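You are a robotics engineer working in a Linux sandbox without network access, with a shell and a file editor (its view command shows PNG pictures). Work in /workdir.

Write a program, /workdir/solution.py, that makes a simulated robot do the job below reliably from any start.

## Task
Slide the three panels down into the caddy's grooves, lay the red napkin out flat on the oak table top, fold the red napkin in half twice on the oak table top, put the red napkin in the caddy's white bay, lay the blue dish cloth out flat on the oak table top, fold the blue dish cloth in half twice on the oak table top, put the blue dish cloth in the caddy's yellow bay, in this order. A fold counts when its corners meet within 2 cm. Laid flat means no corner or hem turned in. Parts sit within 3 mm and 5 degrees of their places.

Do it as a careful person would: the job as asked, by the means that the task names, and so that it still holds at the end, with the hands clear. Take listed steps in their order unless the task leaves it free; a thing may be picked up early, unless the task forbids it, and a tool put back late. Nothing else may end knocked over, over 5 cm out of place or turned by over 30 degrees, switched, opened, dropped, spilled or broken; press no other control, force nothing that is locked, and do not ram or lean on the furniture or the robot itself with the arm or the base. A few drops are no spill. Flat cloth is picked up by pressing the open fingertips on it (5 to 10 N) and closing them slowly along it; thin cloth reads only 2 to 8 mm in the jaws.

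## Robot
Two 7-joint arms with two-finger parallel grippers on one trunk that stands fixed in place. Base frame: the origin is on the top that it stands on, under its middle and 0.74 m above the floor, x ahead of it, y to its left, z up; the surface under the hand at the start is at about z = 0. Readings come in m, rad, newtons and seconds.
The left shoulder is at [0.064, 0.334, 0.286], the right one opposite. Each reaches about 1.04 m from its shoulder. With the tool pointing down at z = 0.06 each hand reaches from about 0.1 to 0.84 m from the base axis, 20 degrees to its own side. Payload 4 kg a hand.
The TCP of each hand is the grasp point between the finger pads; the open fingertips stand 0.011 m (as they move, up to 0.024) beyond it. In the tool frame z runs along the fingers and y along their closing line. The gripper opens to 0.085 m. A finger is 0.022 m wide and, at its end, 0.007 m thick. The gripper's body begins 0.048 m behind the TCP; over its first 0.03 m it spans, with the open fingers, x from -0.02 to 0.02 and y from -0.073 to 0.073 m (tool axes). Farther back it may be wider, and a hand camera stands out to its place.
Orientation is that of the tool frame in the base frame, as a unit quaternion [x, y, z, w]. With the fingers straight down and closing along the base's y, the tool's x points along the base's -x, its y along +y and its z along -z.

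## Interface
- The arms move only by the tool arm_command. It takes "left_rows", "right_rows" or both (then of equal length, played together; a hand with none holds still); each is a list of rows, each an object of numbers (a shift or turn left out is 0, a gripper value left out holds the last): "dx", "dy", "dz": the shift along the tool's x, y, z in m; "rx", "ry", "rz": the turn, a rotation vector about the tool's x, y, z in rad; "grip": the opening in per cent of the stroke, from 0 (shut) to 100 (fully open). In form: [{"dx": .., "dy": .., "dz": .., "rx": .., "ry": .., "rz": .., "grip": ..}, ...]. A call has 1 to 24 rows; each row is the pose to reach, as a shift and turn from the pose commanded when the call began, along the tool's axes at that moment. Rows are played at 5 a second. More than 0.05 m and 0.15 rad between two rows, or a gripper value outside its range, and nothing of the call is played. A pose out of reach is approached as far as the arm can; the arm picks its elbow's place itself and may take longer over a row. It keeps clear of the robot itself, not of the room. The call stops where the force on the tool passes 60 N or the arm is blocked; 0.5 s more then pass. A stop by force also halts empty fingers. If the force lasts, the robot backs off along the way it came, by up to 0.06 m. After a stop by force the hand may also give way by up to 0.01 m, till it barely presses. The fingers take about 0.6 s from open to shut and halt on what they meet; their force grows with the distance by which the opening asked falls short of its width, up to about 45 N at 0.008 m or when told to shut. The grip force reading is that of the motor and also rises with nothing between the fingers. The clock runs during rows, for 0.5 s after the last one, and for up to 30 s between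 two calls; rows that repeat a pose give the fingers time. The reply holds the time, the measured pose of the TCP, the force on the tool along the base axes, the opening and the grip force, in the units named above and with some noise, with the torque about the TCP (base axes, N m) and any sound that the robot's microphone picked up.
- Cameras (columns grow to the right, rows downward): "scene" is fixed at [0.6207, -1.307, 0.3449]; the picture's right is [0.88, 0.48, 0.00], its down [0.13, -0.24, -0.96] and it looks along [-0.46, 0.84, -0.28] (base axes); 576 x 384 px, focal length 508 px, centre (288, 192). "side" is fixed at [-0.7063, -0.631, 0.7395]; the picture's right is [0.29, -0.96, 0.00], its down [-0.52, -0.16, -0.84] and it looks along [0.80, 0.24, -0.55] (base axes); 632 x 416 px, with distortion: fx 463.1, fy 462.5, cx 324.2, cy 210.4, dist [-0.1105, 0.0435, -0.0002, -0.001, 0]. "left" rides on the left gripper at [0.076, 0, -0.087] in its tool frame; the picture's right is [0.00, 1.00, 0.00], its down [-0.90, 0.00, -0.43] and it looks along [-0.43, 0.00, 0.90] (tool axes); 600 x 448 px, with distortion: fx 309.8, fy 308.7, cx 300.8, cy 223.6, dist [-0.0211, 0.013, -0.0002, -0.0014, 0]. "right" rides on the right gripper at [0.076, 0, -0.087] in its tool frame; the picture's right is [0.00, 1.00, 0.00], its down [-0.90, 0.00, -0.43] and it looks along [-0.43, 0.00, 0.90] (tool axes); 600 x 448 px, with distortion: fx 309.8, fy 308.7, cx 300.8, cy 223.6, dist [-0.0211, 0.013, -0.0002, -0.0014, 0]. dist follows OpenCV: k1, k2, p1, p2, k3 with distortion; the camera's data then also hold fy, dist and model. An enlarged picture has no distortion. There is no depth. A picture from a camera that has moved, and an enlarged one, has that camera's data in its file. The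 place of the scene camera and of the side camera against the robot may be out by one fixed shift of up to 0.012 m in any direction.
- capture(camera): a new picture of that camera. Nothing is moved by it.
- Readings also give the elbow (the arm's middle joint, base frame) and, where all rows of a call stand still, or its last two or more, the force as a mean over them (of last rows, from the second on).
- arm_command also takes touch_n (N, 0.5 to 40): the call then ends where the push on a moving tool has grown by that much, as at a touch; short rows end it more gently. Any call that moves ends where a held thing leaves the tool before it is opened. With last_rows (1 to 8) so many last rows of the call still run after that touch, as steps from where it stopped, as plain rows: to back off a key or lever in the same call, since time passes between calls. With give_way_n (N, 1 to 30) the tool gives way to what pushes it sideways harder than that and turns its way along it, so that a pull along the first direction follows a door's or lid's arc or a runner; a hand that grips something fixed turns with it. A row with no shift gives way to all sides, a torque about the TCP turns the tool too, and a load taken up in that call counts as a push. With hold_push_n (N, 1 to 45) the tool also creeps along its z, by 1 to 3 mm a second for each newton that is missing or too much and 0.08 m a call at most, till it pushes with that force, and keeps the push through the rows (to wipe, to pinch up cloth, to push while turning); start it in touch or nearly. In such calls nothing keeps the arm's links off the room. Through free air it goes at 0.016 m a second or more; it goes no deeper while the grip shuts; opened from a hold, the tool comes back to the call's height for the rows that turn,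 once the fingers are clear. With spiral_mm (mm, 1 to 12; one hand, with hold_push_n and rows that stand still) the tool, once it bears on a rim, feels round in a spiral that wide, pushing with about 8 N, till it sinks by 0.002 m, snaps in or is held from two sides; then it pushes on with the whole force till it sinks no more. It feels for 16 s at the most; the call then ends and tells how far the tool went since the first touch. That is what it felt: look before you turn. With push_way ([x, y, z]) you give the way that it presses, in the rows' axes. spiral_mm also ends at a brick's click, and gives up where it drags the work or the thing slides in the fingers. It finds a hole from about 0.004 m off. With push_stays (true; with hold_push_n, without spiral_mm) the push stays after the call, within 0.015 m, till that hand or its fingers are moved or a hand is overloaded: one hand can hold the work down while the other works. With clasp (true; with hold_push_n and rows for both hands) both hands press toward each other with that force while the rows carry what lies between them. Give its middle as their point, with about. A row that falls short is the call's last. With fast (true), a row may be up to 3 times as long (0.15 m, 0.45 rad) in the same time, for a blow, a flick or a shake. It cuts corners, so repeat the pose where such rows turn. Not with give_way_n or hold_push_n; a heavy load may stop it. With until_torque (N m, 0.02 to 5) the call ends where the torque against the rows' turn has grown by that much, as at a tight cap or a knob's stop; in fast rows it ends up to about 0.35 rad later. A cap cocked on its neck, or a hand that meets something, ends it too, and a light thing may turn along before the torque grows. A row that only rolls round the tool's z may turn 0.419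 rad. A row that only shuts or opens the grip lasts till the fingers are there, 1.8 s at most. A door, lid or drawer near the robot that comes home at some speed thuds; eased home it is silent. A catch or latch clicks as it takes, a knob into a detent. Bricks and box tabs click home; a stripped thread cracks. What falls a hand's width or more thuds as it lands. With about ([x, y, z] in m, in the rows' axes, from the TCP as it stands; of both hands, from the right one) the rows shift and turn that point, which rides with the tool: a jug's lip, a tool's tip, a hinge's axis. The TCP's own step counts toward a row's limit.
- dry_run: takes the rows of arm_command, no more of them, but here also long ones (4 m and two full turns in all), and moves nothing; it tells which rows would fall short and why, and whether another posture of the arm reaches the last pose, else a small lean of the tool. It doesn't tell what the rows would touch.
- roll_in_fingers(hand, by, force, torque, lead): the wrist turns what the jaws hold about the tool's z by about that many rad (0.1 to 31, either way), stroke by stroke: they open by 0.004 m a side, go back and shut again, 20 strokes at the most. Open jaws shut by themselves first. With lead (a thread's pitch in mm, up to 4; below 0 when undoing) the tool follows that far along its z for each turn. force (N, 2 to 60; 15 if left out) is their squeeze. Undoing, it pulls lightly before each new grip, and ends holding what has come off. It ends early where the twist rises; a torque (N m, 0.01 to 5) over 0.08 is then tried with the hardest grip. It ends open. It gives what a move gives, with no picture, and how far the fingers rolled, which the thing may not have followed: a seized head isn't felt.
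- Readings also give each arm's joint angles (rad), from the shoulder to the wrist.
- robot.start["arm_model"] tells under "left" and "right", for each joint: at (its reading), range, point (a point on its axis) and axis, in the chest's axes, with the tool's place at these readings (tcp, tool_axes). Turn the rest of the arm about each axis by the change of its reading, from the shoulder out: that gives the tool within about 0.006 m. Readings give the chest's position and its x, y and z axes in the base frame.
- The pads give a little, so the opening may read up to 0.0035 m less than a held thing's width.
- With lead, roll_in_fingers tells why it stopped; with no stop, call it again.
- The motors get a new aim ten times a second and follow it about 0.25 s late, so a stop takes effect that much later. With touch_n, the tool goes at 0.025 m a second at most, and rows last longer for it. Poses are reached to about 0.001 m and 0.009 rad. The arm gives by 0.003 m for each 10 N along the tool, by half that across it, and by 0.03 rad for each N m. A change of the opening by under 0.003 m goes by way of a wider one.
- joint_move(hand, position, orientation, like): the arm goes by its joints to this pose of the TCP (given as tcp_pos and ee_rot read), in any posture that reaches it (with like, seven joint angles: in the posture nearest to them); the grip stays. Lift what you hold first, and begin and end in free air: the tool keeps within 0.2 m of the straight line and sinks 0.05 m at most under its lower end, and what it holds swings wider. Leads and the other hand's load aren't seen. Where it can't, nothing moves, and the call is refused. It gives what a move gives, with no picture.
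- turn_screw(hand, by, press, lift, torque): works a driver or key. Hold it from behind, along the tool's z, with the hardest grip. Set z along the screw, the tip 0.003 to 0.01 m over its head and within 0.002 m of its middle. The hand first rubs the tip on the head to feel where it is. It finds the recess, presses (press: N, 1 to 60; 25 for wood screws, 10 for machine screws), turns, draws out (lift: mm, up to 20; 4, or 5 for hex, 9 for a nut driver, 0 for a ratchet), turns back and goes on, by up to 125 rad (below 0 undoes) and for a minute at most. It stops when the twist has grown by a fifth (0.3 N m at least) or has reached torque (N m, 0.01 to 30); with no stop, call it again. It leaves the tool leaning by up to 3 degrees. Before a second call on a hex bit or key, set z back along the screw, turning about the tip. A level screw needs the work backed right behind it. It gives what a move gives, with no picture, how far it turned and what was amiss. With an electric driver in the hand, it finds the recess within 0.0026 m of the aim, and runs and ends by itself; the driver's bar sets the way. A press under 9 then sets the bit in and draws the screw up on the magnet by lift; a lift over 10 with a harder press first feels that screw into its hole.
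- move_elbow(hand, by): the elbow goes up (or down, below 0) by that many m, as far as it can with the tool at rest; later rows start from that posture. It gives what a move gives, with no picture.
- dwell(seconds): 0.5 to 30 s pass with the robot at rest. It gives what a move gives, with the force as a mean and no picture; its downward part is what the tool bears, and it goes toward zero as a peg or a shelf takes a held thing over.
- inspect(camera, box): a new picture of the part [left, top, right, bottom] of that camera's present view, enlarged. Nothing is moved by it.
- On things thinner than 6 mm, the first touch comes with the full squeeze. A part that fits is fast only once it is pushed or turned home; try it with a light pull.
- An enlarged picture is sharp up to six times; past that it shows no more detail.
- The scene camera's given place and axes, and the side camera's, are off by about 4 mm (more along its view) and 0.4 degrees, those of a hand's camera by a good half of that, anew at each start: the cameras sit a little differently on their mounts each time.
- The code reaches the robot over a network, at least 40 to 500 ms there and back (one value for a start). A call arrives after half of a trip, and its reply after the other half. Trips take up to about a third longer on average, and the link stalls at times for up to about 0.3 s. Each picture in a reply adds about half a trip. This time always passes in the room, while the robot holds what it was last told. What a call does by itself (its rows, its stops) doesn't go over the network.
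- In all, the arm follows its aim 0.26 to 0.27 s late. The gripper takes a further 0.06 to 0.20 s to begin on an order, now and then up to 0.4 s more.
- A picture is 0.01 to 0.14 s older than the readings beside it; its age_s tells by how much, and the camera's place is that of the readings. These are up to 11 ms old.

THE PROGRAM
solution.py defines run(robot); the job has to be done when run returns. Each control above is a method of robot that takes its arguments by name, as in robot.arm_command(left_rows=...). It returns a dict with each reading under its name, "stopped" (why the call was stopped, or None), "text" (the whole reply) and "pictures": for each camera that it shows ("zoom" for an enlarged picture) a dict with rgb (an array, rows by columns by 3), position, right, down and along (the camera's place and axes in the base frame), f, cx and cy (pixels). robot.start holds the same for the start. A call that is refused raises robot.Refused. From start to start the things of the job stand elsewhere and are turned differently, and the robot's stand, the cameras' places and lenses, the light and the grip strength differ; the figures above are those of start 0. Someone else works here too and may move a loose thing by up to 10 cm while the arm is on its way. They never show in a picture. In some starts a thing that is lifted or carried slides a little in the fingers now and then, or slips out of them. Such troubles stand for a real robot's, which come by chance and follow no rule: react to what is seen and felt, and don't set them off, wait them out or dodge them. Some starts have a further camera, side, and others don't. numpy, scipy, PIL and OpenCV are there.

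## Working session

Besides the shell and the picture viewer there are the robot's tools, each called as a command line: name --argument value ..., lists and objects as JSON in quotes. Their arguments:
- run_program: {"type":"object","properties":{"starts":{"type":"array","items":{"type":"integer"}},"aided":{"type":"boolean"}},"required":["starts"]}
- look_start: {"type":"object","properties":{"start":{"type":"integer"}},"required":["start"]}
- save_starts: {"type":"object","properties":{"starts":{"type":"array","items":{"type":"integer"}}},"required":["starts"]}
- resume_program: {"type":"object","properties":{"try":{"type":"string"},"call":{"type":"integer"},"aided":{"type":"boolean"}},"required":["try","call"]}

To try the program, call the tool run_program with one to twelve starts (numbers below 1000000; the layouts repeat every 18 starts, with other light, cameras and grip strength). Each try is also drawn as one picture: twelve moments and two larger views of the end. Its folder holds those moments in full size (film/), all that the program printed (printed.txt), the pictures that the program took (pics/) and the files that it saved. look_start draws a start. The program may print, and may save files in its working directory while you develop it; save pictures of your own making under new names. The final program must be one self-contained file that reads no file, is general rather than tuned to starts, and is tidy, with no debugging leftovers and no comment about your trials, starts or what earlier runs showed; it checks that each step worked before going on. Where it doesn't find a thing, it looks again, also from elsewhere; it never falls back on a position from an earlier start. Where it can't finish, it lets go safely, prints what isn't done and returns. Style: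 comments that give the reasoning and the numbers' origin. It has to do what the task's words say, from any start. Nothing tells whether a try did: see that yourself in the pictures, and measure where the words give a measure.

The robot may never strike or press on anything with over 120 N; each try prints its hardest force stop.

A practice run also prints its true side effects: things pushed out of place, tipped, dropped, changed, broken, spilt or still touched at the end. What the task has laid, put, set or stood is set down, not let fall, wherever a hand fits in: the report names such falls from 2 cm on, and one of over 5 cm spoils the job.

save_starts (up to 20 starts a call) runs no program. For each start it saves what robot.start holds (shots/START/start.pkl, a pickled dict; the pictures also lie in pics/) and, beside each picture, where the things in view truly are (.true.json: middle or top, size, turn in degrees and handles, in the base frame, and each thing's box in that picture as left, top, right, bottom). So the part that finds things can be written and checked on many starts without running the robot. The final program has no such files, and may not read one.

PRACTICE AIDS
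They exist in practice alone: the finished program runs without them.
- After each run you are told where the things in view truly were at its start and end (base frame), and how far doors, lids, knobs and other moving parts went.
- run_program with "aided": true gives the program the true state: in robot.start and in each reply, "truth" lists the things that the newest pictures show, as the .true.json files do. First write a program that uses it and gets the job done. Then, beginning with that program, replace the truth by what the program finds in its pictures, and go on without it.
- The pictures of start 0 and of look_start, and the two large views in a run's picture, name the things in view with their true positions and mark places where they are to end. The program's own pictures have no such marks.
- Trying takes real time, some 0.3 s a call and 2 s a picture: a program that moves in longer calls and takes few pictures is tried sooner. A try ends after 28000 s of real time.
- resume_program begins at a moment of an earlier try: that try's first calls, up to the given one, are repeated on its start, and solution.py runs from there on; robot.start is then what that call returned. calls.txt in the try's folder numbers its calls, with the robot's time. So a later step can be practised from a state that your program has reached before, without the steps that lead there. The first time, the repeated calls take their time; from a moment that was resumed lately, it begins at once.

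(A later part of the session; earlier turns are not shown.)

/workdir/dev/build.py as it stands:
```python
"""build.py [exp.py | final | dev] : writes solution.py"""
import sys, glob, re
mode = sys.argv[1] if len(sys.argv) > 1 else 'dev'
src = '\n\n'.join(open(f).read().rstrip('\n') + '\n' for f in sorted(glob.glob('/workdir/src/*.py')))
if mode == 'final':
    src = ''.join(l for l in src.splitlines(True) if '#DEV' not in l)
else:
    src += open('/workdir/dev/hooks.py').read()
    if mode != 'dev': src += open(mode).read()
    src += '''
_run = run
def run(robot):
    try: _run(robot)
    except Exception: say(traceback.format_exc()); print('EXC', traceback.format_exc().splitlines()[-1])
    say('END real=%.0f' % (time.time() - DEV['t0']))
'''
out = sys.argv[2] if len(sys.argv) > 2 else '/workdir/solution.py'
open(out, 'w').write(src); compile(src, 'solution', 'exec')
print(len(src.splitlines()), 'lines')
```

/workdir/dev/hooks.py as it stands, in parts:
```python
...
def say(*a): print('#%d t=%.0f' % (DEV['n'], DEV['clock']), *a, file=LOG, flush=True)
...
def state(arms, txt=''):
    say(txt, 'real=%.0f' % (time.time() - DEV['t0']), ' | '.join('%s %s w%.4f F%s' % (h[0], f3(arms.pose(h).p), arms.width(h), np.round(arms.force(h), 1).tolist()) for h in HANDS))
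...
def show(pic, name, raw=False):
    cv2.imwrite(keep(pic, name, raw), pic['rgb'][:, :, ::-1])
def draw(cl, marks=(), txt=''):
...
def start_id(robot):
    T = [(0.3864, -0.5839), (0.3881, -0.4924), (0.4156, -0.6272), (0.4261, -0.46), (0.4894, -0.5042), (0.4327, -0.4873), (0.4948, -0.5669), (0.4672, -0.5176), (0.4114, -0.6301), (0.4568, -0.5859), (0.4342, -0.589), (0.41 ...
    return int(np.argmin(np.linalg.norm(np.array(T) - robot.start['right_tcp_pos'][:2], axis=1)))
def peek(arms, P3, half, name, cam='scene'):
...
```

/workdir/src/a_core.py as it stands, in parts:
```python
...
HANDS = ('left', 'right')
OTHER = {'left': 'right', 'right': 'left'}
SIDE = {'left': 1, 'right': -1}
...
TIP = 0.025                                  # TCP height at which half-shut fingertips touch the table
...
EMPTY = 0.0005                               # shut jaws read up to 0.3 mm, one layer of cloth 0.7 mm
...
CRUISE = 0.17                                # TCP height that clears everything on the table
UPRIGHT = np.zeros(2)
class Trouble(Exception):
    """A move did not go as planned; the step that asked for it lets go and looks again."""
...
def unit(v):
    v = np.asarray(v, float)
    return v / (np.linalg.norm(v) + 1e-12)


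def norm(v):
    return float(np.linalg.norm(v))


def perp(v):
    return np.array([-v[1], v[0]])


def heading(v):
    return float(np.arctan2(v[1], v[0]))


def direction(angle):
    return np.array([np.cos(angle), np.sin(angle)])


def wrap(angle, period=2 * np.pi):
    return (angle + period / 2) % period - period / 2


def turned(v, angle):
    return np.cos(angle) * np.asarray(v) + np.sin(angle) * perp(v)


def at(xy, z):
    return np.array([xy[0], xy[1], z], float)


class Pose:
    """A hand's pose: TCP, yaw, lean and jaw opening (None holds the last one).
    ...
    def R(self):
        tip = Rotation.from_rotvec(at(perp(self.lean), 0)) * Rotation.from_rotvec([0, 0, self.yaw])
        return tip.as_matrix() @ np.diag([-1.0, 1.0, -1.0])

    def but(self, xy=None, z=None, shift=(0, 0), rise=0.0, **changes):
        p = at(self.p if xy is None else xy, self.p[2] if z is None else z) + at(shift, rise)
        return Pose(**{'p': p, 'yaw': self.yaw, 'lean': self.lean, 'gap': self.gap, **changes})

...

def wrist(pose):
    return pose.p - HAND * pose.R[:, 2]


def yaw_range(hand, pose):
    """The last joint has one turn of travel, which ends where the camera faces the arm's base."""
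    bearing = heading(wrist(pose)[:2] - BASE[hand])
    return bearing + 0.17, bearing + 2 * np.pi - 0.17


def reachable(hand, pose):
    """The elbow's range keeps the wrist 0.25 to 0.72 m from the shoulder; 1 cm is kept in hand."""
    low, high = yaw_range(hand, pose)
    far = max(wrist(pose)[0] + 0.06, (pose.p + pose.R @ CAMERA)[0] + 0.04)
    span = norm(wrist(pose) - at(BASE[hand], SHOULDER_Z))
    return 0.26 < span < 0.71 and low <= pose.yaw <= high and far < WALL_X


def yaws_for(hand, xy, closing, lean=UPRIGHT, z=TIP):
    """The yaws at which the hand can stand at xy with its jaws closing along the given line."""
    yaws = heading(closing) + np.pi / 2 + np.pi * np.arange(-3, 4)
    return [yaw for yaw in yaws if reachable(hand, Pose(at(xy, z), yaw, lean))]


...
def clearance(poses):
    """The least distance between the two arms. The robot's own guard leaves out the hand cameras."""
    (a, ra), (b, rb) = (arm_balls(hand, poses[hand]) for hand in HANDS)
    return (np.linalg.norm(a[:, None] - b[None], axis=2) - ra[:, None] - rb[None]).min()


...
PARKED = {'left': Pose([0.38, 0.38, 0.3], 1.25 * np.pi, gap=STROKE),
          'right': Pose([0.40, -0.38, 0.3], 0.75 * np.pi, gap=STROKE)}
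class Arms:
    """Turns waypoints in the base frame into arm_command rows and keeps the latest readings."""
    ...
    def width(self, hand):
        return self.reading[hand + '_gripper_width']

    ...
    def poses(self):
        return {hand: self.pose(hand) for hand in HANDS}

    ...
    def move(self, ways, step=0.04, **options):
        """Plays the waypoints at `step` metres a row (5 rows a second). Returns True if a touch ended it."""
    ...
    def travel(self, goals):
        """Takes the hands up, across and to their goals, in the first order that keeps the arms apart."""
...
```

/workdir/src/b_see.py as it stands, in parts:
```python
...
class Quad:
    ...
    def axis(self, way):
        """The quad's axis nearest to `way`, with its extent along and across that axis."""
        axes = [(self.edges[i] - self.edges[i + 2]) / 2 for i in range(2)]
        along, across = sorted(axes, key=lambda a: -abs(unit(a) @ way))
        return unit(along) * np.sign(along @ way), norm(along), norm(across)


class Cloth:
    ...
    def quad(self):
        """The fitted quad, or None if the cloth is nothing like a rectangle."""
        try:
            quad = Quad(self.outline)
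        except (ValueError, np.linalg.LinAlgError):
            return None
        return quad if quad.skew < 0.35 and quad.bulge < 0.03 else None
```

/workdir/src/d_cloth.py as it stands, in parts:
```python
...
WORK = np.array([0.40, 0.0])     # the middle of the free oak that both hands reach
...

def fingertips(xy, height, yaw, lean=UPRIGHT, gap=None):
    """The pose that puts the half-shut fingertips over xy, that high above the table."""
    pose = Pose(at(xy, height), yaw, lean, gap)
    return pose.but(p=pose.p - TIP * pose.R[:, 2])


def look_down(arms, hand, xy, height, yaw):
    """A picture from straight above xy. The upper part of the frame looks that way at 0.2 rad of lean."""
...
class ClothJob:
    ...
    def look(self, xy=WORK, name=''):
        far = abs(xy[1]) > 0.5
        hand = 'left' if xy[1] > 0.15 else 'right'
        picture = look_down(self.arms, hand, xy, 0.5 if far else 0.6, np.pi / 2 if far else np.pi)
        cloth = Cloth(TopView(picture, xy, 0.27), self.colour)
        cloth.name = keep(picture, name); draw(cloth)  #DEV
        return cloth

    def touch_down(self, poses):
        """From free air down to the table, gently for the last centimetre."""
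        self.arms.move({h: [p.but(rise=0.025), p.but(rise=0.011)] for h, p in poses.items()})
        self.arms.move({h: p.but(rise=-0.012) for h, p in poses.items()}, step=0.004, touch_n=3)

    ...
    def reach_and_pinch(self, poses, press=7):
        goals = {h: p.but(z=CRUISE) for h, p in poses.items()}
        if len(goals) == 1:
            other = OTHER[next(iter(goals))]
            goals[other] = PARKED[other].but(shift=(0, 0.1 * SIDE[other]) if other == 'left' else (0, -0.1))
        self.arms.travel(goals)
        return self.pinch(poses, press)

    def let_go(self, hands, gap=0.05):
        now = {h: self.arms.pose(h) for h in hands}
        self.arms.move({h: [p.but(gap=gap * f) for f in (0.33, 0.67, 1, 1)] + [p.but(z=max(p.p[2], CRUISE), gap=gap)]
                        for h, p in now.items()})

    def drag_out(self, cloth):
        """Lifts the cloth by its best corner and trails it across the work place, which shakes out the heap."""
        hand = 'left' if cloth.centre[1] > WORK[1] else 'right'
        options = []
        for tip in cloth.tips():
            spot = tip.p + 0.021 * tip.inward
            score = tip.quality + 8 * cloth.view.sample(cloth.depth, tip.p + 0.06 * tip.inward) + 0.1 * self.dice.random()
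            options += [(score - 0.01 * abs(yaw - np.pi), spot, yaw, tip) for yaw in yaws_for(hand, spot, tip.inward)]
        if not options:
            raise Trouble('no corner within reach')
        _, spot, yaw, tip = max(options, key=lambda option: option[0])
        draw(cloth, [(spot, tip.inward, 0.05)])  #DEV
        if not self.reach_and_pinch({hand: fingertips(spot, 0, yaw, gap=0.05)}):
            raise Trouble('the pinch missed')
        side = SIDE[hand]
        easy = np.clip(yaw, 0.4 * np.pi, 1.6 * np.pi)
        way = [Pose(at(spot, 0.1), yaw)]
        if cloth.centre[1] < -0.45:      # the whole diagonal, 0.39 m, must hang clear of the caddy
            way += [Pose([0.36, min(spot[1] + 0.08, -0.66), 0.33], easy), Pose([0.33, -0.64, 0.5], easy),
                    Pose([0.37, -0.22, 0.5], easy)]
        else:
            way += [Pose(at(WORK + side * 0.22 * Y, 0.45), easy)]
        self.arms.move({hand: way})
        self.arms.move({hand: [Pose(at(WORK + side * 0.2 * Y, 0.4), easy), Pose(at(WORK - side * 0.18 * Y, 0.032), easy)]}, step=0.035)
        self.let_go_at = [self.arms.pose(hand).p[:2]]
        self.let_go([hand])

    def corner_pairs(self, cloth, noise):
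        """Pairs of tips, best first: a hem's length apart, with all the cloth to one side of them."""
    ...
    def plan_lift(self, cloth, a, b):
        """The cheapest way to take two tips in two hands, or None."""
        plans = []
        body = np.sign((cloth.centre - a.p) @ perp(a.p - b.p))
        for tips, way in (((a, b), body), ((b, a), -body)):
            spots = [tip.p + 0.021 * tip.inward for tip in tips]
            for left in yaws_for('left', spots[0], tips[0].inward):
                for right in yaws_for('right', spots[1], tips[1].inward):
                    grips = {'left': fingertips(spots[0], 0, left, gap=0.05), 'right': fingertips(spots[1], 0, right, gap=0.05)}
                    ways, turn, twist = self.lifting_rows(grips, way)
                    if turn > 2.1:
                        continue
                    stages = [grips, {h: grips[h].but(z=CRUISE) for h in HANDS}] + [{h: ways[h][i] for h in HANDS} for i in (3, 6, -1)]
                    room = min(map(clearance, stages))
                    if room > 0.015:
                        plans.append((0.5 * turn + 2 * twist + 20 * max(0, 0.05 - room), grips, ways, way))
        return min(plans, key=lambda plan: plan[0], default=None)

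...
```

```bash
cd /workdir/runs; head -20 011_start5/log.txt | cut -c1-330; sed -n 33,42p 011_start5/calls.txt | cut -c1-200; echo; grep -B3 -A2 "60 N" 010_start9/log.txt | cut -c1-300 | head -12; grep -h pinched 011_start*/log.txt | head -8 | cut -c1-200; ls 011_start5/film
```

```text
#8 t=17 pinched real=33 l [0.417, 0.206, 0.025] w0.0021 F[-1.1, 0.8, 7.9] | r [0.401, -0.48, 0.299] w0.0852 F[0.0, 0.0, -0.1]
#19 t=52 pinched real=122 l [0.437, 0.094, 0.025] w0.0027 F[-1.4, -1.7, 7.3] | r [0.288, -0.077, 0.026] w0.0028 F[1.8, 1.1, 7.2]
#21 t=58 taut real=144 l [0.591, 0.115, 0.342] w0.0027 F[0.5, -2.3, -1.5] | r [0.59, -0.116, 0.341] w0.0028 F[-0.2, 1.5, -1.1]
#33 t=91 pinched real=238 l [0.485, 0.087, 0.025] w0.0035 F[-2.1, -5.4, 7.2] | r [0.454, -0.13, 0.025] w0.0023 F[-0.6, 6.0, 7.3]
#35 t=96 taut real=263 l [0.23, 0.113, 0.342] w0.0020 F[1.0, -2.5, -0.1] | r [0.23, -0.113, 0.341] w0.0023 F[0.4, 2.8, 0.0]
#38 t=103 ['stopped in row 4 (left hand): the force on the tool passed its limit at 60 N (the readings are from after the stop); the commanded pose is now the measured one']
#38 t=103 TROUBLE stopped in row 4 (left hand): the force on the tool passed its limit at 60 N (the readings are from after the stop); the commanded pose is now the measured one
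#40 t=107 Traceback (most recent call last):
  File "solution.py", line 826, in run
    try: _run(robot)
         ~~~~^^^^^^^
  File "solution.py", line 804, in run
    cl = job.look(WORK, 'it')
  File "solution.py", line 474, in look
    picture = look_down(self.arms, hand, xy, 0.5 if far else 0.6, np.pi / 2 if far else np.pi)
  File "solution.py", line 458, in look_down
    arms.travel({hand: pose, OTHER[hand]: PARKED[OTHER[hand]]})
    ~~~~~~~~~~~^^^^^^^^^^^^^^^^^^^^^^^^^^^^^^^^^^^^^^^^^^^^^^^^
  File "solution.py", line 255, in travel
    raise Trouble('no way past the other arm')
33 91.0 s arm_command
34 95.1 s arm_command
35 96.3 s arm_command
36 100.6 s arm_command
37 102.1 s arm_command
38 103.3 s arm_command
39 104.2 s arm_command
40 107.1 s arm_command

#31 t=94 pinched real=225 l [0.503, 0.075, 0.026] w0.0021 F[0.3, -1.9, 7.3] | r [0.477, -0.131, 0.025] w0.0018 F[0.5, 1.8, 7.4]
#33 t=100 taut real=246 l [0.22, 0.103, 0.342] w0.0021 F[-0.1, -1.4, 0.0] | r [0.221, -0.105, 0.342] w0.0018 F[0.7, 1.0, 0.2]
#45 t=129 pinched real=311 l [0.322, 0.123, 0.025] w0.0011 F[-0.7, 0.5, 8.2] | r [0.309, -0.068, 0.026] w0.0022 F[-0.8, -0.1, 8.4]
#47 t=136 ['stops so far: 1, the hardest at 60 N', 'stopped in row 5 (left hand): the force on the tool passed its limit at 60 N (the readings are from after the stop); the commanded pose is now the measured one']
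#47 t=136 TROUBLE stopped in row 5 (left hand): the force on the tool passed its limit at 60 N (the readings are from after the stop); the commanded pose is now the measured one
#48 t=139 ['stops so far: 1, the hardest at 60 N']
#49 t=142 ['stops so far: 1, the hardest at 60 N']
#50 t=148 ['stops so far: 1, the hardest at 60 N']
#51 t=148 ['stops so far: 1, the hardest at 60 N']
#53 t=153 ['stops so far: 1, the hardest at 60 N']
#54 t=157 ['stops so far: 1, the hardest at 60 N']
#55 t=159 ['stops so far: 1, the hardest at 60 N']
#8 t=22 pinched real=47 l [0.353, 0.174, 0.025] w0.0019 F[-0.7, 1.3, 7.5] | r [0.401, -0.481, 0.3] w0.0853 F[0.0, -0.0, -0.1]
#18 t=55 pinched real=138 l [0.498, 0.004, 0.025] w0.0020 F[-2.4, -3.6, 7.1] | r [0.404, -0.177, 0.025] w0.0021 F[0.4, 4.8, 7.3]
#31 t=98 pinched real=251 l [0.311, 0.088, 0.025] w0.0026 F[0.9, -3.3, 7.2] | r [0.329, -0.14, 0.025] w0.0023 F[0.3, 3.0, 7.2]
#74 t=209 pinched real=526 l [0.636, 0.224, 0.026] w0.0029 F[-2.1, -3.0, 7.2] | r [0.574, 0.028, 0.025] w0.0019 F[0.1, 2.6, 7.0]
#86 t=247 pinched real=672 l [0.387, 0.122, 0.025] w0.0019 F[0.8, -4.2, 7.2] | r [0.4, -0.106, 0.025] w0.0015 F[0.5, 3.1, 7.2]
#98 t=282 pinched real=765 l [0.49, 0.112, 0.025] w0.0023 F[0.0, -3.1, 7.0] | r [0.525, -0.116, 0.025] w0.0020 F[-1.4, 3.2, 7.1]
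#8 t=22 pinched real=42 l [0.371, 0.224, 0.025] w0.0025 F[-1.1, 0.9, 7.4] | r [0.4, -0.479, 0.3] w0.0851 F[0.0, -0.0, -0.0]
#19 t=58 pinched real=125 l [0.389, 0.118, 0.025] w0.0020 F[-0.5, -1.8, 7.3] | r [0.309, -0.115, 0.026] w0.0019 F[0.5, 0.8, 7.4]
00_0s.png
01_6s.png
02_20s.png
03_27s.png
04_37s.png
05_43s.png
06_58s.png
07_63s.png
08_79s.png
09_91s.png
10_102s.png
11_107s.png
```

```bash
cd /workdir/runs; python3 -c "
import cv2,glob,numpy as np
fs=['011_start5/film/09_*','011_start5/film/10_*','011_start5/film/11_*']
ims=[cv2.imread(glob.glob(f)[0]) for f in fs]
cv2.imwrite('/workdir/dev/v/a.jpg',np.hstack(ims))"; ls 011_start5 | tr '\n' ' '; cat 011_start5/printed.txt | head; grep -n "t=9[6-9]\|t=10[0-9]" 011_start5/log.txt | cut -c1-100
```

```text
calls.txt film film.png log.txt p001_first.pkl p002_it.pkl p003_it.pkl pics printed.txt solution.py x001_first.jpg x002_it.jpg x003_it.jpg EXC <run_path>.Trouble: no way past the other arm
5:#35 t=96 taut real=263 l [0.23, 0.113, 0.342] w0.0020 F[1.0, -2.5, -0.1] | r [0.23, -0.113, 0.341]
6:#38 t=103 ['stopped in row 4 (left hand): the force on the tool passed its limit at 60 N (the read
7:#38 t=103 TROUBLE stopped in row 4 (left hand): the force on the tool passed its limit at 60 N (th
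8:#40 t=107 Traceback (most recent call last):
23:#40 t=107 END real=297
```

View /workdir/dev/v/a.jpg

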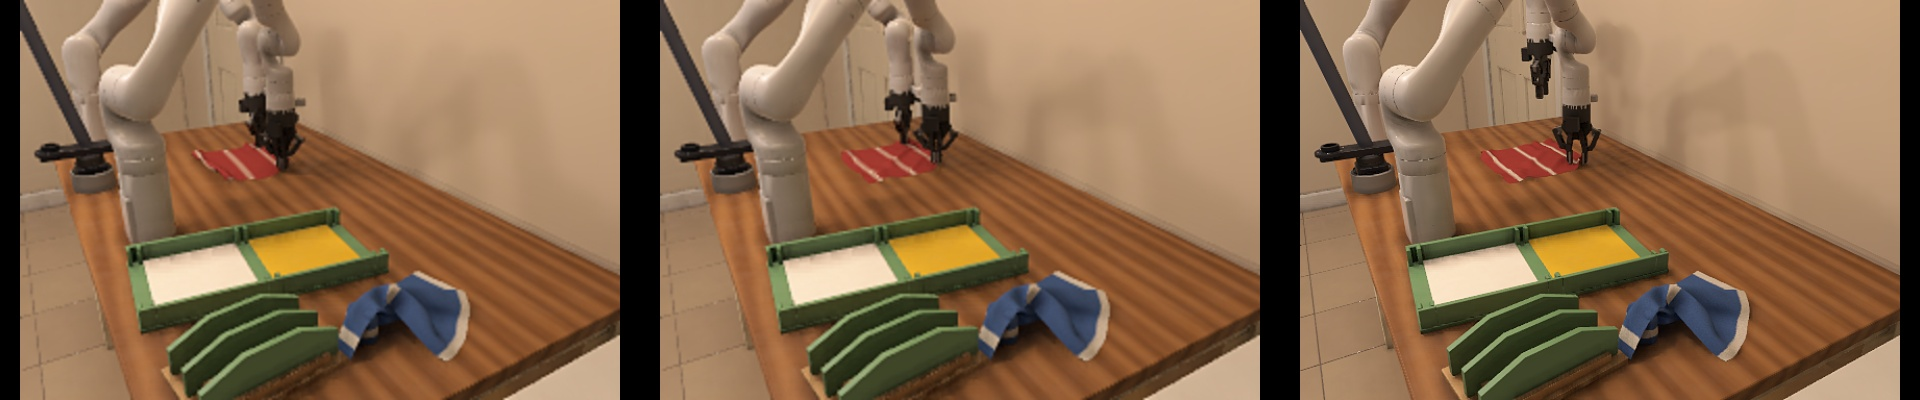

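```bash
cd /workdir
python3 - <<'E'
import re
p='/workdir/src/d_cloth.py'; s=open(p).read()
s=s.replace('''def fingertips(xy, height, yaw, lean=UPRIGHT, gap=None):
    """The pose that puts the half-shut fingertips over xy, that high above the table."""
    pose = Pose(at(xy, height), yaw, lean, gap)
    return pose.but(p=pose.p - TIP * pose.R[:, 2])
''','''def fingertips(xy, height, yaw, lean=UPRIGHT, gap=None):
    """The pose that puts the fingertips over xy, that high above the table."""
    pose = Pose(at(xy, height), yaw, lean, gap)
    return pose.but(p=pose.p - finger_length(gap or 0.0) * pose.R[:, 2])
''')
open(p,'w').write(s)
p='/workdir/src/a_core.py'; s=open(p).read()
s=s.replace('''def wrist(pose):''','''def finger_length(gap):
    """How far the fingertips stand beyond the TCP: they swing on 57 mm links, back by 13 mm when open."""
    return 0.0245 - 0.057 * (1 - np.sqrt(1 - (gap / 0.114 - 0.09) ** 2))


def wrist(pose):''',1)
s=s.replace('''        if not options:
            raise Trouble('no way past the other arm')
''','''        if not options and clearance(now) < 0.04:
            away = 0.03 * unit((now['left'].p - now['right'].p)[:2])
            self.move({h: now[h].but(shift=SIDE[h] * away, rise=0.02) for h in HANDS}, step=0.02)
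            return self.travel(goals)
        if not options:
            raise Trouble('no way past the other arm')
''')
open(p,'w').write(s)
E
cat > dev/exp10.py <<'E'

def safely(job, f, *args):
    try: return f(*args)
    except Trouble as t:
        say('TROUBLE', t); state(job.arms)
        a = job.arms; held = [h for h in HANDS if EMPTY < a.width(h) < 0.02]
        try:
            if held:
                c = np.mean([a.pose(h).p for h in held], 0)
                a.move({h: a.pose(h).but(z=min(a.pose(h).p[2], 0.04), shift=(WORK - c[:2]) * (c[2] > 0.1) * [1.3, 0]) for h in held}); job.let_go(held)
        except Trouble as t: say('TROUBLE2', t)

def report(cl, tag):
    q = cl.quad() if cl.area else None
    say('RESULT', tag, 'A%.0f' % (cl.area * 1e4), None if q is None else ' '.join('%.0f' % (1000 * g) for g in q.missing))

class Job(ClothJob):
    flip = False; rel = 'plain'
    def pinch(self, poses, press=7, anchor=None, n=5):
        self.touch_down(poses); a = self.arms; q = a.poses(); state(a, 'down gap %.3f' % next(iter(poses.values())).gap)
        ways = {h: [q[h].but(shift=(anchor or {}).get(h, 0 * X) * p.gap / 2 * (1 - f), rise=finger_length(p.gap * f) - finger_length(p.gap), gap=p.gap * f)
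                    for f in [1] + list(np.linspace(1, 0, n + 1)) + [0]] for h, p in poses.items()}
        a.move(ways, hold_push_n=press); state(a, 'pinched')
        return [h for h in poses if a.width(h) > EMPTY]
    def lifting_rows(self, grips, way):
        middle, half = (grips['left'].p + grips['right'].p)[:2] / 2, (grips['left'].p - grips['right'].p)[:2] / 2
        turn = wrap(np.pi / 2 - heading(half)); drag = -way if self.flip else way
        start, count = WORK - drag * 0.18 * X, int(max(9 + 4 * self.flip, abs(turn) / 0.1 + 4)); ways = {}; twist = 0
        for hand, grip in grips.items():
            ranges = np.array([yaw_range(hand, Pose(at(WORK + (x, 0.12 * SIDE[hand]), 0), 0)) for x in (-0.18, 0.18)])
            want = grip.yaw + turn - self.flip * way * SIDE[hand] * np.pi / 2
            yaw = np.clip(want, ranges[:, 0].max(), ranges[:, 1].min()); twist += abs(yaw - want); ways[hand] = []
            for i in range(1, count + 1):
                done = max(0, (i - 3) / (count - 3))
                xy = middle + (start - middle) * i / count + SIDE[hand] * 0.96 * turned(half, turn * done)
                ways[hand].append(Pose(at(xy, TIP + 0.32 * min(1, i / 8)), grip.yaw + (yaw - grip.yaw) * done))
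        return ways, abs(turn), twist
    def opening(self, hand, pin, d, yaw, steps):
        """pin: centre of the inner fingertip; steps: (gap, height of the outer finger)"""
        out = []
        for gap, h in steps:
            th = h / (gap + 0.007); r = gap / 2 + 0.0035
            out.append(fingertips(pin - r * d, (r + 0.0035) * th, yaw, th * d, gap))
        return out
    def press_through(self, ways, press):
        a = self.arms; self.touch_down({h: w[0] for h, w in ways.items()})
        dz = {h: a.pose(h).p[2] - w[0].p[2] for h, w in ways.items()}
        a.move({h: [p.but(rise=dz[h]) for p in [w[0]] + w + [w[-1]] * 2] for h, w in ways.items()}, hold_push_n=press); state(a, 'pressed')
        a.move({h: [a.pose(h).but(rise=0.01), a.pose(h).but(z=0.08)] for h in ways}, step=0.03)
    def spread(self, cloth, noise=0.0):
        plan = next(filter(None, (self.plan_lift(cloth, a, b) for a, b in self.corner_pairs(cloth, noise)[:4])), None)
        if plan is None: return False
        _, grips, ways, way = plan; a = self.arms
        if self.flip: way = -way
        draw(cloth, [(g.p[:2], perp(direction(g.yaw)), g.gap) for g in grips.values()], 'flip' * self.flip + self.rel)
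        if len(self.reach_and_pinch(grips)) < 2: raise Trouble('a pinch missed')
        a.move(ways, step=0.048)
        taut = a.move({h: ways[h][-1].but(xy=(ways[h][-1].p[0], WORK[1] + SIDE[h] * 0.17)) for h in HANDS}, step=0.004, touch_n=2)
        state(a, 'taut')
        if not taut: raise Trouble('slipped')
        now = a.poses(); half = (now['left'].p[1] - now['right'].p[1]) / 2 - 0.003
        F = lambda h, x, y, z, gap=None, lean=UPRIGHT: fingertips(WORK + (way * x, SIDE[h] * (half + y)), z, now[h].yaw, lean, gap)
        both = lambda f, **kw: a.move({h: f(h) for h in HANDS}, **kw)
        both(lambda h: [F(h, -0.18, 0, 0.285), F(h, 0.075, 0, 0.025), F(h, 0.105, 0, 0.02), F(h, 0.115, 0, 0.007)], step=0.03)
        self.let_go_at = [a.pose(h).p[:2] for h in HANDS]; self.way = way
        out = {h: unit([way, SIDE[h]]) for h in HANDS}
        if self.rel == 'plain': self.let_go(HANDS, 0.03)
        if self.rel == 'wipe':
            both(lambda h: F(h, 0.115, 0, -0.012), step=0.004, touch_n=2); q = {h: a.pose(h).but(rise=0.0015) for h in HANDS}
            both(lambda h: [q[h]] + [q[h].but(gap=0.012)] * 2 + [q[h].but(shift=0.052 * out[h]), q[h].but(shift=0.06 * out[h], rise=0.012)], step=0.007)
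            both(lambda h: a.pose(h).but(z=CRUISE))
        if self.rel == 'zed':
            q = a.poses(); pin = {h: q[h].p[:2] - 0.028 * out[h] for h in HANDS}
            W = {h: self.opening(h, pin[h], -out[h], now[h].yaw, [(0.012 + 0.0055 * i, 0.001) for i in range(9)]) for h in HANDS}
            both(lambda h: [q[h].but(gap=0.012)] * 3 + [q[h].but(rise=0.004), W[h][0].but(rise=0.009), W[h][0].but(rise=0.006)], step=0.008)
            both(lambda h: W[h][0].but(rise=-0.012), step=0.004, touch_n=2); dz = {h: a.pose(h).p[2] - W[h][0].p[2] for h in HANDS}
            both(lambda h: [p.but(rise=dz[h]) for p in [W[h][0]] + W[h] + [W[h][-1]] * 2], hold_push_n=5)
            both(lambda h: a.pose(h).but(z=CRUISE))
        return True
    def iron(self, c, d, m, mode):
        a = self.arms
        if mode == 'P':
            s = min(2 * m + 0.026, 0.086); steps = [(g, 0.002) for g in np.linspace(0.012, s - 0.006, int((s - 0.018) / 0.006) + 1)] + [(s - 0.006, 0.0)]
        elif mode == 'F':
            so = max(1.7 * m, m + 0.006); s = max(2 * m + 0.008, so + 0.012); travel = so - max(2 * m - so, 0.002)
            steps = [(g, 0.0008) for g in np.linspace(s - so, min(s - so + travel + 0.003, 0.083), int(travel / 0.005) + 2)]
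        else:
            so = m + 0.012; s = min(so + 0.04, 0.09); steps = [(g, 0.0005) for g in np.linspace(s - so, min(s - so + m, 0.083), int(m / 0.004) + 2)]
        pin = c + (s + 0.0035) * d; plans = []
        for hand in HANDS:
            for yaw in yaws_for(hand, pin, d):
                way = self.opening(hand, pin, d, yaw, steps)
                if all(reachable(hand, p) for p in way): plans.append((abs(yaw - a.pose(hand).yaw) + 10 * norm(a.pose(hand).p[:2] - pin) - 10 * SIDE[hand] * (pin[1] - WORK[1]), hand, way))
        if not plans: raise Trouble('no iron plan')
        _, hand, way = min(plans, key=lambda x: x[0]); other = OTHER[hand]
        first = way[0].but(shift=-0.03 * d * (mode == 'F'), z=0.06)
        a.travel({hand: first, other: PARKED[other].but(yaw=np.clip(a.pose(other).yaw, 1.0, 5.2))})
        if mode == 'F':
            a.move({hand: [way[0].but(shift=-(m + 0.012) * d, rise=0.011), way[0].but(rise=0.007)]}, step=0.012)
            a.move({hand: way[0].but(rise=-0.012)}, step=0.004, touch_n=2); dz = a.pose(hand).p[2] - way[0].p[2]
            a.move({hand: [p.but(rise=dz) for p in [way[0]] + way + [way[-1]] * 2]}, hold_push_n=5); state(a, 'pressed')
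            a.move({hand: [a.pose(hand).but(rise=0.01), a.pose(hand).but(z=0.08)]}, step=0.03)
        else: self.press_through({hand: way}, 5)
    def fold2(self, cloth, how):
        a = self.arms; q = cloth.quad(); u, length, breadth = q.axis(X); out = perp(u); way = X
        near = np.abs((cloth.outline - q.centre) @ u) < 0.02; across = (cloth.outline[near] - q.centre) @ out
        edge = {'left': q.centre + np.median(across[across > 0]) * out, 'right': q.centre + np.median(across[across < 0]) * out}
        outs = {'left': out, 'right': -out}; turn = wrap(heading(way) - heading(u))
        yaw_along = lambda h, xy, lean: [y for y in yaws_for(h, xy, u, lean) if direction(y) @ outs[h] < 0][0]
        spot = {'right': edge['right'] + 0.02 * out}; splay = {'left': 0.13, 'right': 0.13}
        yaw = {'right': yaw_along('right', spot['right'], -0.13 * out)}; park = PARKED['right'].but(z=CRUISE, yaw=yaw['right'])
        if how in ('scoop', 'drag'):
            gap = 0.046; mid = edge['left'] + (0.006 - gap / 2) * out; yaw['left'] = min(yaws_for('left', mid, out), key=lambda y: abs(y - np.pi))
            draw(cloth, [(mid, out, gap), (spot['right'], u, 0.05)], how)
            a.travel({'left': fingertips(mid, 0.05, yaw['left'], gap=gap), 'right': park})
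            self.pinch({'left': fingertips(mid, 0, yaw['left'], gap=gap)}, 7, {'left': -out * (1 if how == 'scoop' else -1)}, 8)
            spot['left'] = a.pose('left').p[:2]; splay = {'left': 0.3, 'right': 0.3}
            if how == 'scoop': spot['left'] = spot['left'] + 0.0 * out
            a.move({'left': [fingertips(spot['left'], 0.006, yaw['left']), fingertips(spot['left'], 0.008, yaw['left'], splay['left'] * out)]})
            g = fingertips(spot['right'], 0, yaw['right'], -splay['right'] * out, 0.05); say('room', clearance({'left': a.pose('left'), 'right': g}))
            a.move({'right': [g.but(shift=-0.05 * out, z=CRUISE), g.but(shift=-0.01 * out, rise=0.03)]})
            self.pinch({'right': g.but(rise=0.003)}, 7)
        else:
            inset = 0.018
            if how == 'notch':
                p0 = edge['left'] - 0.028 * out; y0 = yaw_along('left', p0, UPRIGHT); g = fingertips(p0, 0, y0, gap=0.05)
                a.travel({'left': g.but(z=0.06), 'right': park}); self.touch_down({'left': g}); p = a.pose('left')
                a.move({'left': [p, p.but(shift=-0.024 * out), p.but(shift=-0.024 * out)]}, step=0.006, hold_push_n=4); a.move({'left': a.pose('left').but(z=0.07)})
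                peek(a, at(edge['left'] - 0.02 * out, 0), 0.05, 'znotch', 'left')
                inset = 0.017
            spot['left'] = edge['left'] - inset * out; yaw['left'] = yaw_along('left', spot['left'], 0.13 * out)
            draw(cloth, [(spot[h], u, 0.05) for h in HANDS], how)
            grips = {h: fingertips(spot[h], 0, yaw[h], splay[h] * outs[h], 0.05) for h in HANDS}
            a.travel({h: g.but(z=0.07) for h, g in grips.items()}); self.pinch(grips, 3 if how == 'low' else 7, None, 8)
        top = length / 2 + 0.025; lifts, lays = {}, {}; c = (spot['left'] + spot['right']) / 2; half = norm(spot['left'] - spot['right']) / 2
        for h in HANDS:
            level = SIDE[h] * Y; start = WORK - 0.13 * way + half * level; y = yaw[h] + turn
            lifts[h] = [fingertips(spot[h], top, yaw[h], splay[h] * outs[h]), fingertips(start, top, y, splay[h] * level)]
            lays[h] = [fingertips(start + x * way, z, y, splay[h] * level + lean * way) for x, z, lean in ((0.01, top - 0.03, 0), (0.14, 0.019, 0.5), (0.17, 0.013, 0.5))]
        a.move(lifts, step=0.03); state(a, 'lifted')
        peek(a, (a.pose('left').p + a.pose('right').p) / 2 - [0, 0, 0.09], 0.16, 'zhang')
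        a.move(lays, step=0.02)
        a.move({h: [lays[h][-1].but(gap=0.013), lays[h][-1].but(gap=0.021), lays[h][-1].but(shift=0.035 * way, rise=0.03),
                    lays[h][-1].but(shift=0.035 * way, z=CRUISE)] for h in HANDS}, step=0.02)
    def transfer(self, cl, how):
        a = self.arms; h = 'right'; q = cl.quad(); u, l, b = q.axis(X); gap = 0.046
        mid = q.centre + (l / 2 + 0.006 - gap / 2) * u; y = min(yaws_for(h, mid, u), key=lambda y: abs(y - np.pi)); draw(cl, [(mid, u, gap)], how)
        a.travel({h: fingertips(mid, 0.05, y, gap=gap), 'left': PARKED['left']})
        self.pinch({h: fingertips(mid, 0, y, gap=gap)}, 7, {h: -u * (how == 'anchor')}, 8)
        F = lambda xy, z, lean=UPRIGHT: fingertips(xy, z, y, lean); spot = a.pose(h).p[:2]; end = WORK + 0.045 * u; hang = 0.115; s = end - hang * u
        a.move({h: [F(spot, hang + 0.08), F(s + 0.1 * Y, hang + 0.08), F(s, hang + 0.08)]}, step=0.03); peek(a, a.pose(h).p - [0, 0, 0.09], 0.13, 'z' + how)
        lean = 0.4 * u; L = F(end, 0.016, lean)
        a.move({h: [F(s, hang + 0.005), F(end - 0.015 * u, 0.02, lean), L]}, step=0.02)
        a.move({h: [L.but(gap=0.015), L.but(gap=0.028), L.but(gap=0.028), L.but(shift=0.025 * u, rise=0.025), L.but(shift=0.025 * u, z=CRUISE, lean=UPRIGHT)]}, step=0.02)

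def panel_pictures(a, k):
    T = {t['name']: t for t in a.robot.start.get('truth', [])}
    for i, (xy, hgt, yaw) in enumerate([((0.17, -0.66), 0.6, np.pi / 2), ((0.2, -0.55), 0.47, np.pi / 2), ((0.08, -0.8), 0.33, np.pi / 2), ((0.08, -0.8), 0.33, 1.5 * np.pi - 0.3), ((0.2, -0.55), 0.47, 1.5 * np.pi)]):
        try: show(look_down(a, 'right', np.array(xy), hgt, yaw), 'pan%d' % i, True)
        except Trouble as t: say('TROUBLE', i, t)

def corners(a, cl, q, bad, tag):
    for i in bad: peek(a, at(q.corners[i] + 0.025 * q.inward[i], 0.003), 0.05, 'zc%d%s' % (i, tag), 'right')

def run(robot):
    a = Arms(robot); k = start_id(robot); colour = 'red' if k % 4 != 3 else 'blue'; job = Job(a, colour)
    panel_pictures(a, k)
    WORK[0] = 0.41
    if colour == 'blue': WORK[1] = -0.04
    for i in range(4):
        cl = job.look(np.array([0.37, 0.25] if colour == 'red' else [0.35, -0.8]), 'first')
        if not cl.area: break
        safely(job, job.drag_out, cl)
        if job.let_go_at: break
    cl = job.look(WORK, 'it'); n = k
    for cycle in range(2):
        job.flip = False; job.rel = 'zed' if k % 3 else 'plain'; best = 0; stuck = 0
        for i in range(7):
            if cl.area > 0.064 and cl.quad() is not None: break
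            stuck = stuck + 1 if cl.area < best + 0.004 else 0; best = max(best, cl.area)
            if stuck >= 2 or safely(job, job.spread, cl, 0.03 * i) is False: safely(job, job.drag_out, cl); stuck = best = 0
            cl = job.look(WORK, 'it'); report(cl, job.rel)
        job.flip = True; job.rel = ('wipe', 'plain', 'wipe')[(k + cycle) % 3]
        safely(job, job.spread, cl); cl = job.look(WORK, 'flip'); report(cl, 'flip' + job.rel)
        for mode in ('PZ', 'FZ')[(k // 2 + cycle) % 2]:
            q = cl.quad()
            if q is None: break
            bad = [i for i in range(4) if q.missing[i] > 0.008]
            if not bad: break
            corners(a, cl, q, bad, 'pre' + mode)
            for i in bad: safely(job, job.iron, q.corners[i], q.inward[i], q.missing[i], mode)
            cl = job.look(WORK, 'iron' + mode); report(cl, 'iron' + mode)
    if cl.quad() is None or cl.area < 0.06: return
    safely(job, job.fold, cl, -Y, WORK); cl = job.look(WORK, 'fold1')
    if cl.quad() is None: return
    how = ('scoop', 'notch', 'low', 'scoop', 'drag', 'notch')[k % 6]
    safely(job, job.fold2, cl, how); cl = job.look(WORK, 'fold2' + how)
    if cl.quad() is None or cl.area > 0.025: return
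    safely(job, job.transfer, cl, 'anchor'); cl = job.look(WORK, 'moved')
E
python3 dev/build.py dev/exp10.py; cat dev/mock.py
```

```text
907 lines
"""kinematic stand-in for the robot: mock.py start picfile... (pictures are handed out in turn for look_down)"""
import sys, os, pickle, numpy as np, cv2, importlib.util
from scipy.spatial.transform import Rotation as Rot
class Refused(Exception): pass
class Robot:
    Refused = Refused
    def __init__(s, k, pics):
        s.start = pickle.load(open(f'/workdir/shots/{k}/start.pkl', 'rb')); s.r = dict(s.start); s.pics = pics; s.i = 0
    def arm_command(s, touch_n=None, hold_push_n=None, **kw):
        if touch_n and s.r["left_tcp_pos"][2] > 0.2 and "left_rows" in kw: return dict(s.r, stopped="as much as was asked", text="")
        stopped = None; r = dict(s.r); n = 0
        for h, y0, sg in (('left', .33, 1), ('right', -.33, -1)):
            rows = kw.get(h + '_rows')
            if not rows: continue
            assert 1 <= len(rows) <= 24; n = len(rows)
            p0 = np.array(r[h + '_tcp_pos']); R0 = Rot.from_quat(r[h + '_ee_rot']); lp, lR = p0, R0
            for row in rows:
                p = p0 + R0.apply([row.get(k, 0) for k in ('dx', 'dy', 'dz')]); R = R0 * Rot.from_rotvec([row.get(k, 0) for k in ('rx', 'ry', 'rz')])
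                if np.linalg.norm(p - lp) > 0.05 or (lR.inv() * R).magnitude() > 0.15: raise Refused('step %s %s' % (np.linalg.norm(p - lp), (lR.inv() * R).magnitude()))
                if p[2] < 0.024 and touch_n: p[2] = 0.025; stopped = 'as much as was asked'
                M = R.as_matrix(); w = p - 0.3095 * M[:, 2]; d = np.linalg.norm(w - [0.06, y0, 0.286])
                if not 0.25 < d < 0.725: print('REACH', h, p.round(3), round(d, 3))
                if p[2] < 0.021: print('LOW', h, p.round(3))
                w0 = lp - 0.3095 * lR.as_matrix()[:, 2]
                dy = -(lR.inv() * R).as_rotvec()[2] - (np.arctan2(w[1] - y0, w[0] - .06) - np.arctan2(w0[1] - y0, w0[0] - .06))
                j = list(r[h + '_joint angles']); j[6] -= sg * dy; r[h + '_joint angles'] = j
                if abs(j[6]) > 3.12: print('J7', h, p.round(3), round(j[6], 2))
                if 'grip' in row: r[h + '_gripper_width'] = max(0.002, row['grip'] * 0.00085)
                lp, lR = p, R
            r[h + '_tcp_pos'] = lp.tolist(); r[h + '_ee_rot'] = lR.as_quat().tolist()
        r['clock'] += n / 5 + 0.8; r['stopped'] = stopped; r['text'] = ''; s.r = r
        return r
    def inspect(s, camera, box):
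        f = s.pics[min(s.i, len(s.pics) - 1)]
        if box == [122, 0, 478, 266]: s.i += 1
        p = pickle.load(open(f, 'rb'))
        if p['rgb'].ndim < 3: p['rgb'] = cv2.imdecode(p['rgb'], 1)
        return dict(pictures=dict(zoom=p), text='', stopped=None)
os.makedirs('/tmp/mock', exist_ok=True); pics = [os.path.abspath(f) for f in sys.argv[2:]]; os.chdir('/tmp/mock'); os.system('rm -f *')
spec = importlib.util.spec_from_file_location('sol', '/workdir/solution.py'); m = importlib.util.module_from_spec(spec); spec.loader.exec_module(m)
m.run(Robot(int(sys.argv[1]), pics)); print(open('log.txt').read()[-3500:])
```

```bash
cd /workdir; R=runs/011_start1; F1=$(ls runs/009_start0/p*fold1.pkl); F2=$(ls runs/008_start*/p*fold2.pkl | head -1); for k in 0 1 2 4; do echo "== $k"; python3 dev/mock.py $k $R/p001_first.pkl $R/p001_first.pkl $R/p001_first.pkl $R/p001_first.pkl $R/p001_first.pkl $R/p001_first.pkl $R/p002_it.pkl $R/p004_it.pkl $R/p009_flip.pkl $R/p009_flip.pkl $R/p009_flip.pkl $R/p009_flip.pkl $R/p009_flip.pkl $R/p009_flip.pkl $F1 $F2 2>&1 | grep -v "pressed\|down gap\|pinched\|RESULT\|taut" | cut -c1-160 | uniq | head -14; done
```

```text
== 0
LOW right [ 0.521 -0.1    0.02 ]
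LOW right [ 0.523 -0.103  0.019]
LOW right [ 0.525 -0.105  0.017]
LOW right [ 0.528 -0.107  0.015]
LOW right [ 0.53  -0.109  0.013]
LOW right [ 0.53  -0.11   0.012]
LOW left [0.317 0.119 0.02 ]
LOW right [ 0.525 -0.104  0.021]
LOW right [ 0.526 -0.106  0.02 ]
LOW right [ 0.527 -0.107  0.019]
LOW right [ 0.528 -0.108  0.018]
REACH right [0.592 0.023 0.325] 0.728
REACH right [0.594 0.015 0.345] 0.735
REACH right [0.596 0.007 0.345] 0.733
== 1
LOW left [0.293 0.118 0.02 ]
LOW right [ 0.293 -0.118  0.02 ]
LOW right [ 0.521 -0.1    0.02 ]
LOW right [ 0.523 -0.103  0.019]
LOW right [ 0.525 -0.105  0.017]
LOW right [ 0.528 -0.107  0.015]
LOW right [ 0.53  -0.109  0.013]
LOW right [ 0.53  -0.11   0.012]
LOW left [0.317 0.119 0.02 ]
LOW right [ 0.525 -0.104  0.021]
LOW right [ 0.526 -0.106  0.02 ]
LOW right [ 0.527 -0.107  0.019]
LOW right [ 0.528 -0.108  0.018]
REACH right [0.592 0.023 0.325] 0.728
== 2
LOW left [0.293 0.118 0.02 ]
LOW right [ 0.293 -0.118  0.02 ]
LOW right [ 0.531 -0.11   0.021]
LOW right [ 0.533 -0.112  0.019]
LOW right [ 0.534 -0.114  0.018]
LOW right [ 0.525 -0.104  0.021]
LOW right [ 0.526 -0.106  0.02 ]
LOW right [ 0.527 -0.107  0.019]
LOW right [ 0.528 -0.108  0.018]
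REACH right [0.592 0.023 0.325] 0.728
REACH right [0.594 0.015 0.345] 0.735
REACH right [0.596 0.007 0.345] 0.733
REACH right [ 0.597 -0.     0.345] 0.73
REACH right [ 0.598 -0.008  0.345] 0.728
== 4
J7 right [ 0.063 -0.855  0.23 ] 3.15
J7 right [ 0.08  -0.824  0.247] 3.15
J7 right [ 0.097 -0.793  0.265] 3.15
J7 right [ 0.114 -0.762  0.282] 3.15
J7 right [ 0.132 -0.731  0.3  ] 3.14
J7 right [ 0.149 -0.7    0.317] 3.12
LOW left [0.293 0.118 0.02 ]
LOW right [ 0.293 -0.118  0.02 ]
LOW right [ 0.521 -0.1    0.02 ]
LOW right [ 0.523 -0.103  0.019]
LOW right [ 0.525 -0.105  0.017]
LOW right [ 0.528 -0.107  0.015]
LOW right [ 0.53  -0.109  0.013]
LOW right [ 0.53  -0.11   0.012]
```

```bash
cd /workdir; python3 - <<'E'
p='/workdir/src/d_cloth.py'; s=open(p).read()
s=s.replace("""                    if turn > 2.1:
                        continue""","""                    if turn > 2.1 or not all(reachable(h, pose, 0.1) for h in HANDS for pose in ways[h][2::3]):
                        continue""")
open(p,'w').write(s)
p='/workdir/src/a_core.py'; s=open(p).read()
s=s.replace("def reachable(hand, pose):","def reachable(hand, pose, slack=0.0):").replace("low <= pose.yaw <= high and","low - slack <= pose.yaw <= high + slack and")
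open(p,'w').write(s)
E
sed -i 's/1.5 \* np.pi - 0.3/1.5 * np.pi - 0.55/' dev/exp10.py; python3 dev/build.py dev/exp10.py
R=runs/011_start1; F1=$(ls runs/009_start0/p*fold1.pkl); F2=$(ls runs/008_start*/p*fold2.pkl | head -1); for k in 0 1 2 4; do echo "== $k"; python3 dev/mock.py $k $R/p001_first.pkl $R/p001_first.pkl $R/p001_first.pkl $R/p001_first.pkl $R/p001_first.pkl $R/p001_first.pkl $R/p002_it.pkl $R/p004_it.pkl $R/p009_flip.pkl $R/p009_flip.pkl $R/p009_flip.pkl $R/p009_flip.pkl $R/p009_flip.pkl $R/p009_flip.pkl $F1 $F2 2>&1 | grep -v "pressed\|down gap\|pinched\|taut\|LOW" | cut -c1-160 | uniq | tail -12; done
```

```text
907 lines
== 0
w0.0850 F[0.1, -0.4, 0.5]
#42 t=85 RESULT plain A752 21 7 15 1
#56 t=120 RESULT flipwipe A730 7 32 7 14
#71 t=147 RESULT ironP A730 7 32 7 14
#86 t=173 RESULT ironZ A730 7 32 7 14
#98 t=202 RESULT flipplain A730 7 32 7 14
#113 t=229 RESULT ironF A730 7 32 7 14
#128 t=255 RESULT ironZ A730 7 32 7 14
#146 t=299 room 0.021300765063666557
#151 t=311 lifted real=8 l [0.28, 0.045, 0.186] w0.0020 F[0.6, 0.4, 0.4] | r [0.28, -0.045, 0.186] w0.0020 F[0.1, -0.4, 0.5]
#157 t=322 END real=9

== 1
#45 t=91 RESULT zed A752 21 7 15 1
#57 t=122 RESULT flipplain A730 7 32 7 14
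#72 t=149 RESULT ironP A730 7 32 7 14
#87 t=175 RESULT ironZ A730 7 32 7 14
#101 t=208 RESULT flipwipe A730 7 32 7 14
#116 t=236 RESULT ironF A730 7 32 7 14
#131 t=261 RESULT ironZ A730 7 32 7 14
#155 t=317 lifted real=8 l [0.28, 0.053, 0.187] w0.0020 F[0.3, -0.4, 0.5] | r [0.28, -0.053, 0.187] w0.0020 F[-0.5, 0.2, -0.1]
#161 t=328 END real=9

== 2
#45 t=91 RESULT zed A752 21 7 15 1
#59 t=127 RESULT flipwipe A730 7 32 7 14
#74 t=154 RESULT ironF A730 7 32 7 14
#89 t=180 RESULT ironZ A730 7 32 7 14
#103 t=213 RESULT flipwipe A730 7 32 7 14
#118 t=240 RESULT ironP A730 7 32 7 14
#133 t=266 RESULT ironZ A730 7 32 7 14
#151 t=312 lifted real=7 l [0.28, 0.052, 0.187] w0.0020 F[-0.8, -0.1, 0.5] | r [0.28, -0.052, 0.187] w0.0020 F[-0.6, -0.1, 0.3]
#157 t=323 END real=8

== 4
 0.3] w0.0850 F[0.0, 1.2, 0.0]
#45 t=91 RESULT zed A752 21 7 15 1
#57 t=122 RESULT flipplain A730 7 32 7 14
#72 t=149 RESULT ironP A730 7 32 7 14
#87 t=175 RESULT ironZ A730 7 32 7 14
#101 t=208 RESULT flipwipe A730 7 32 7 14
#116 t=236 RESULT ironF A730 7 32 7 14
#131 t=261 RESULT ironZ A730 7 32 7 14
#149 t=306 room 0.06699385337383003
#154 t=317 lifted real=8 l [0.28, 0.068, 0.186] w0.0020 F[-0.3, 0.0, 0.1] | r [0.28, -0.068, 0.186] w0.0020 F[0.0, 1.2, 0.0]
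#160 t=329 END real=8
```

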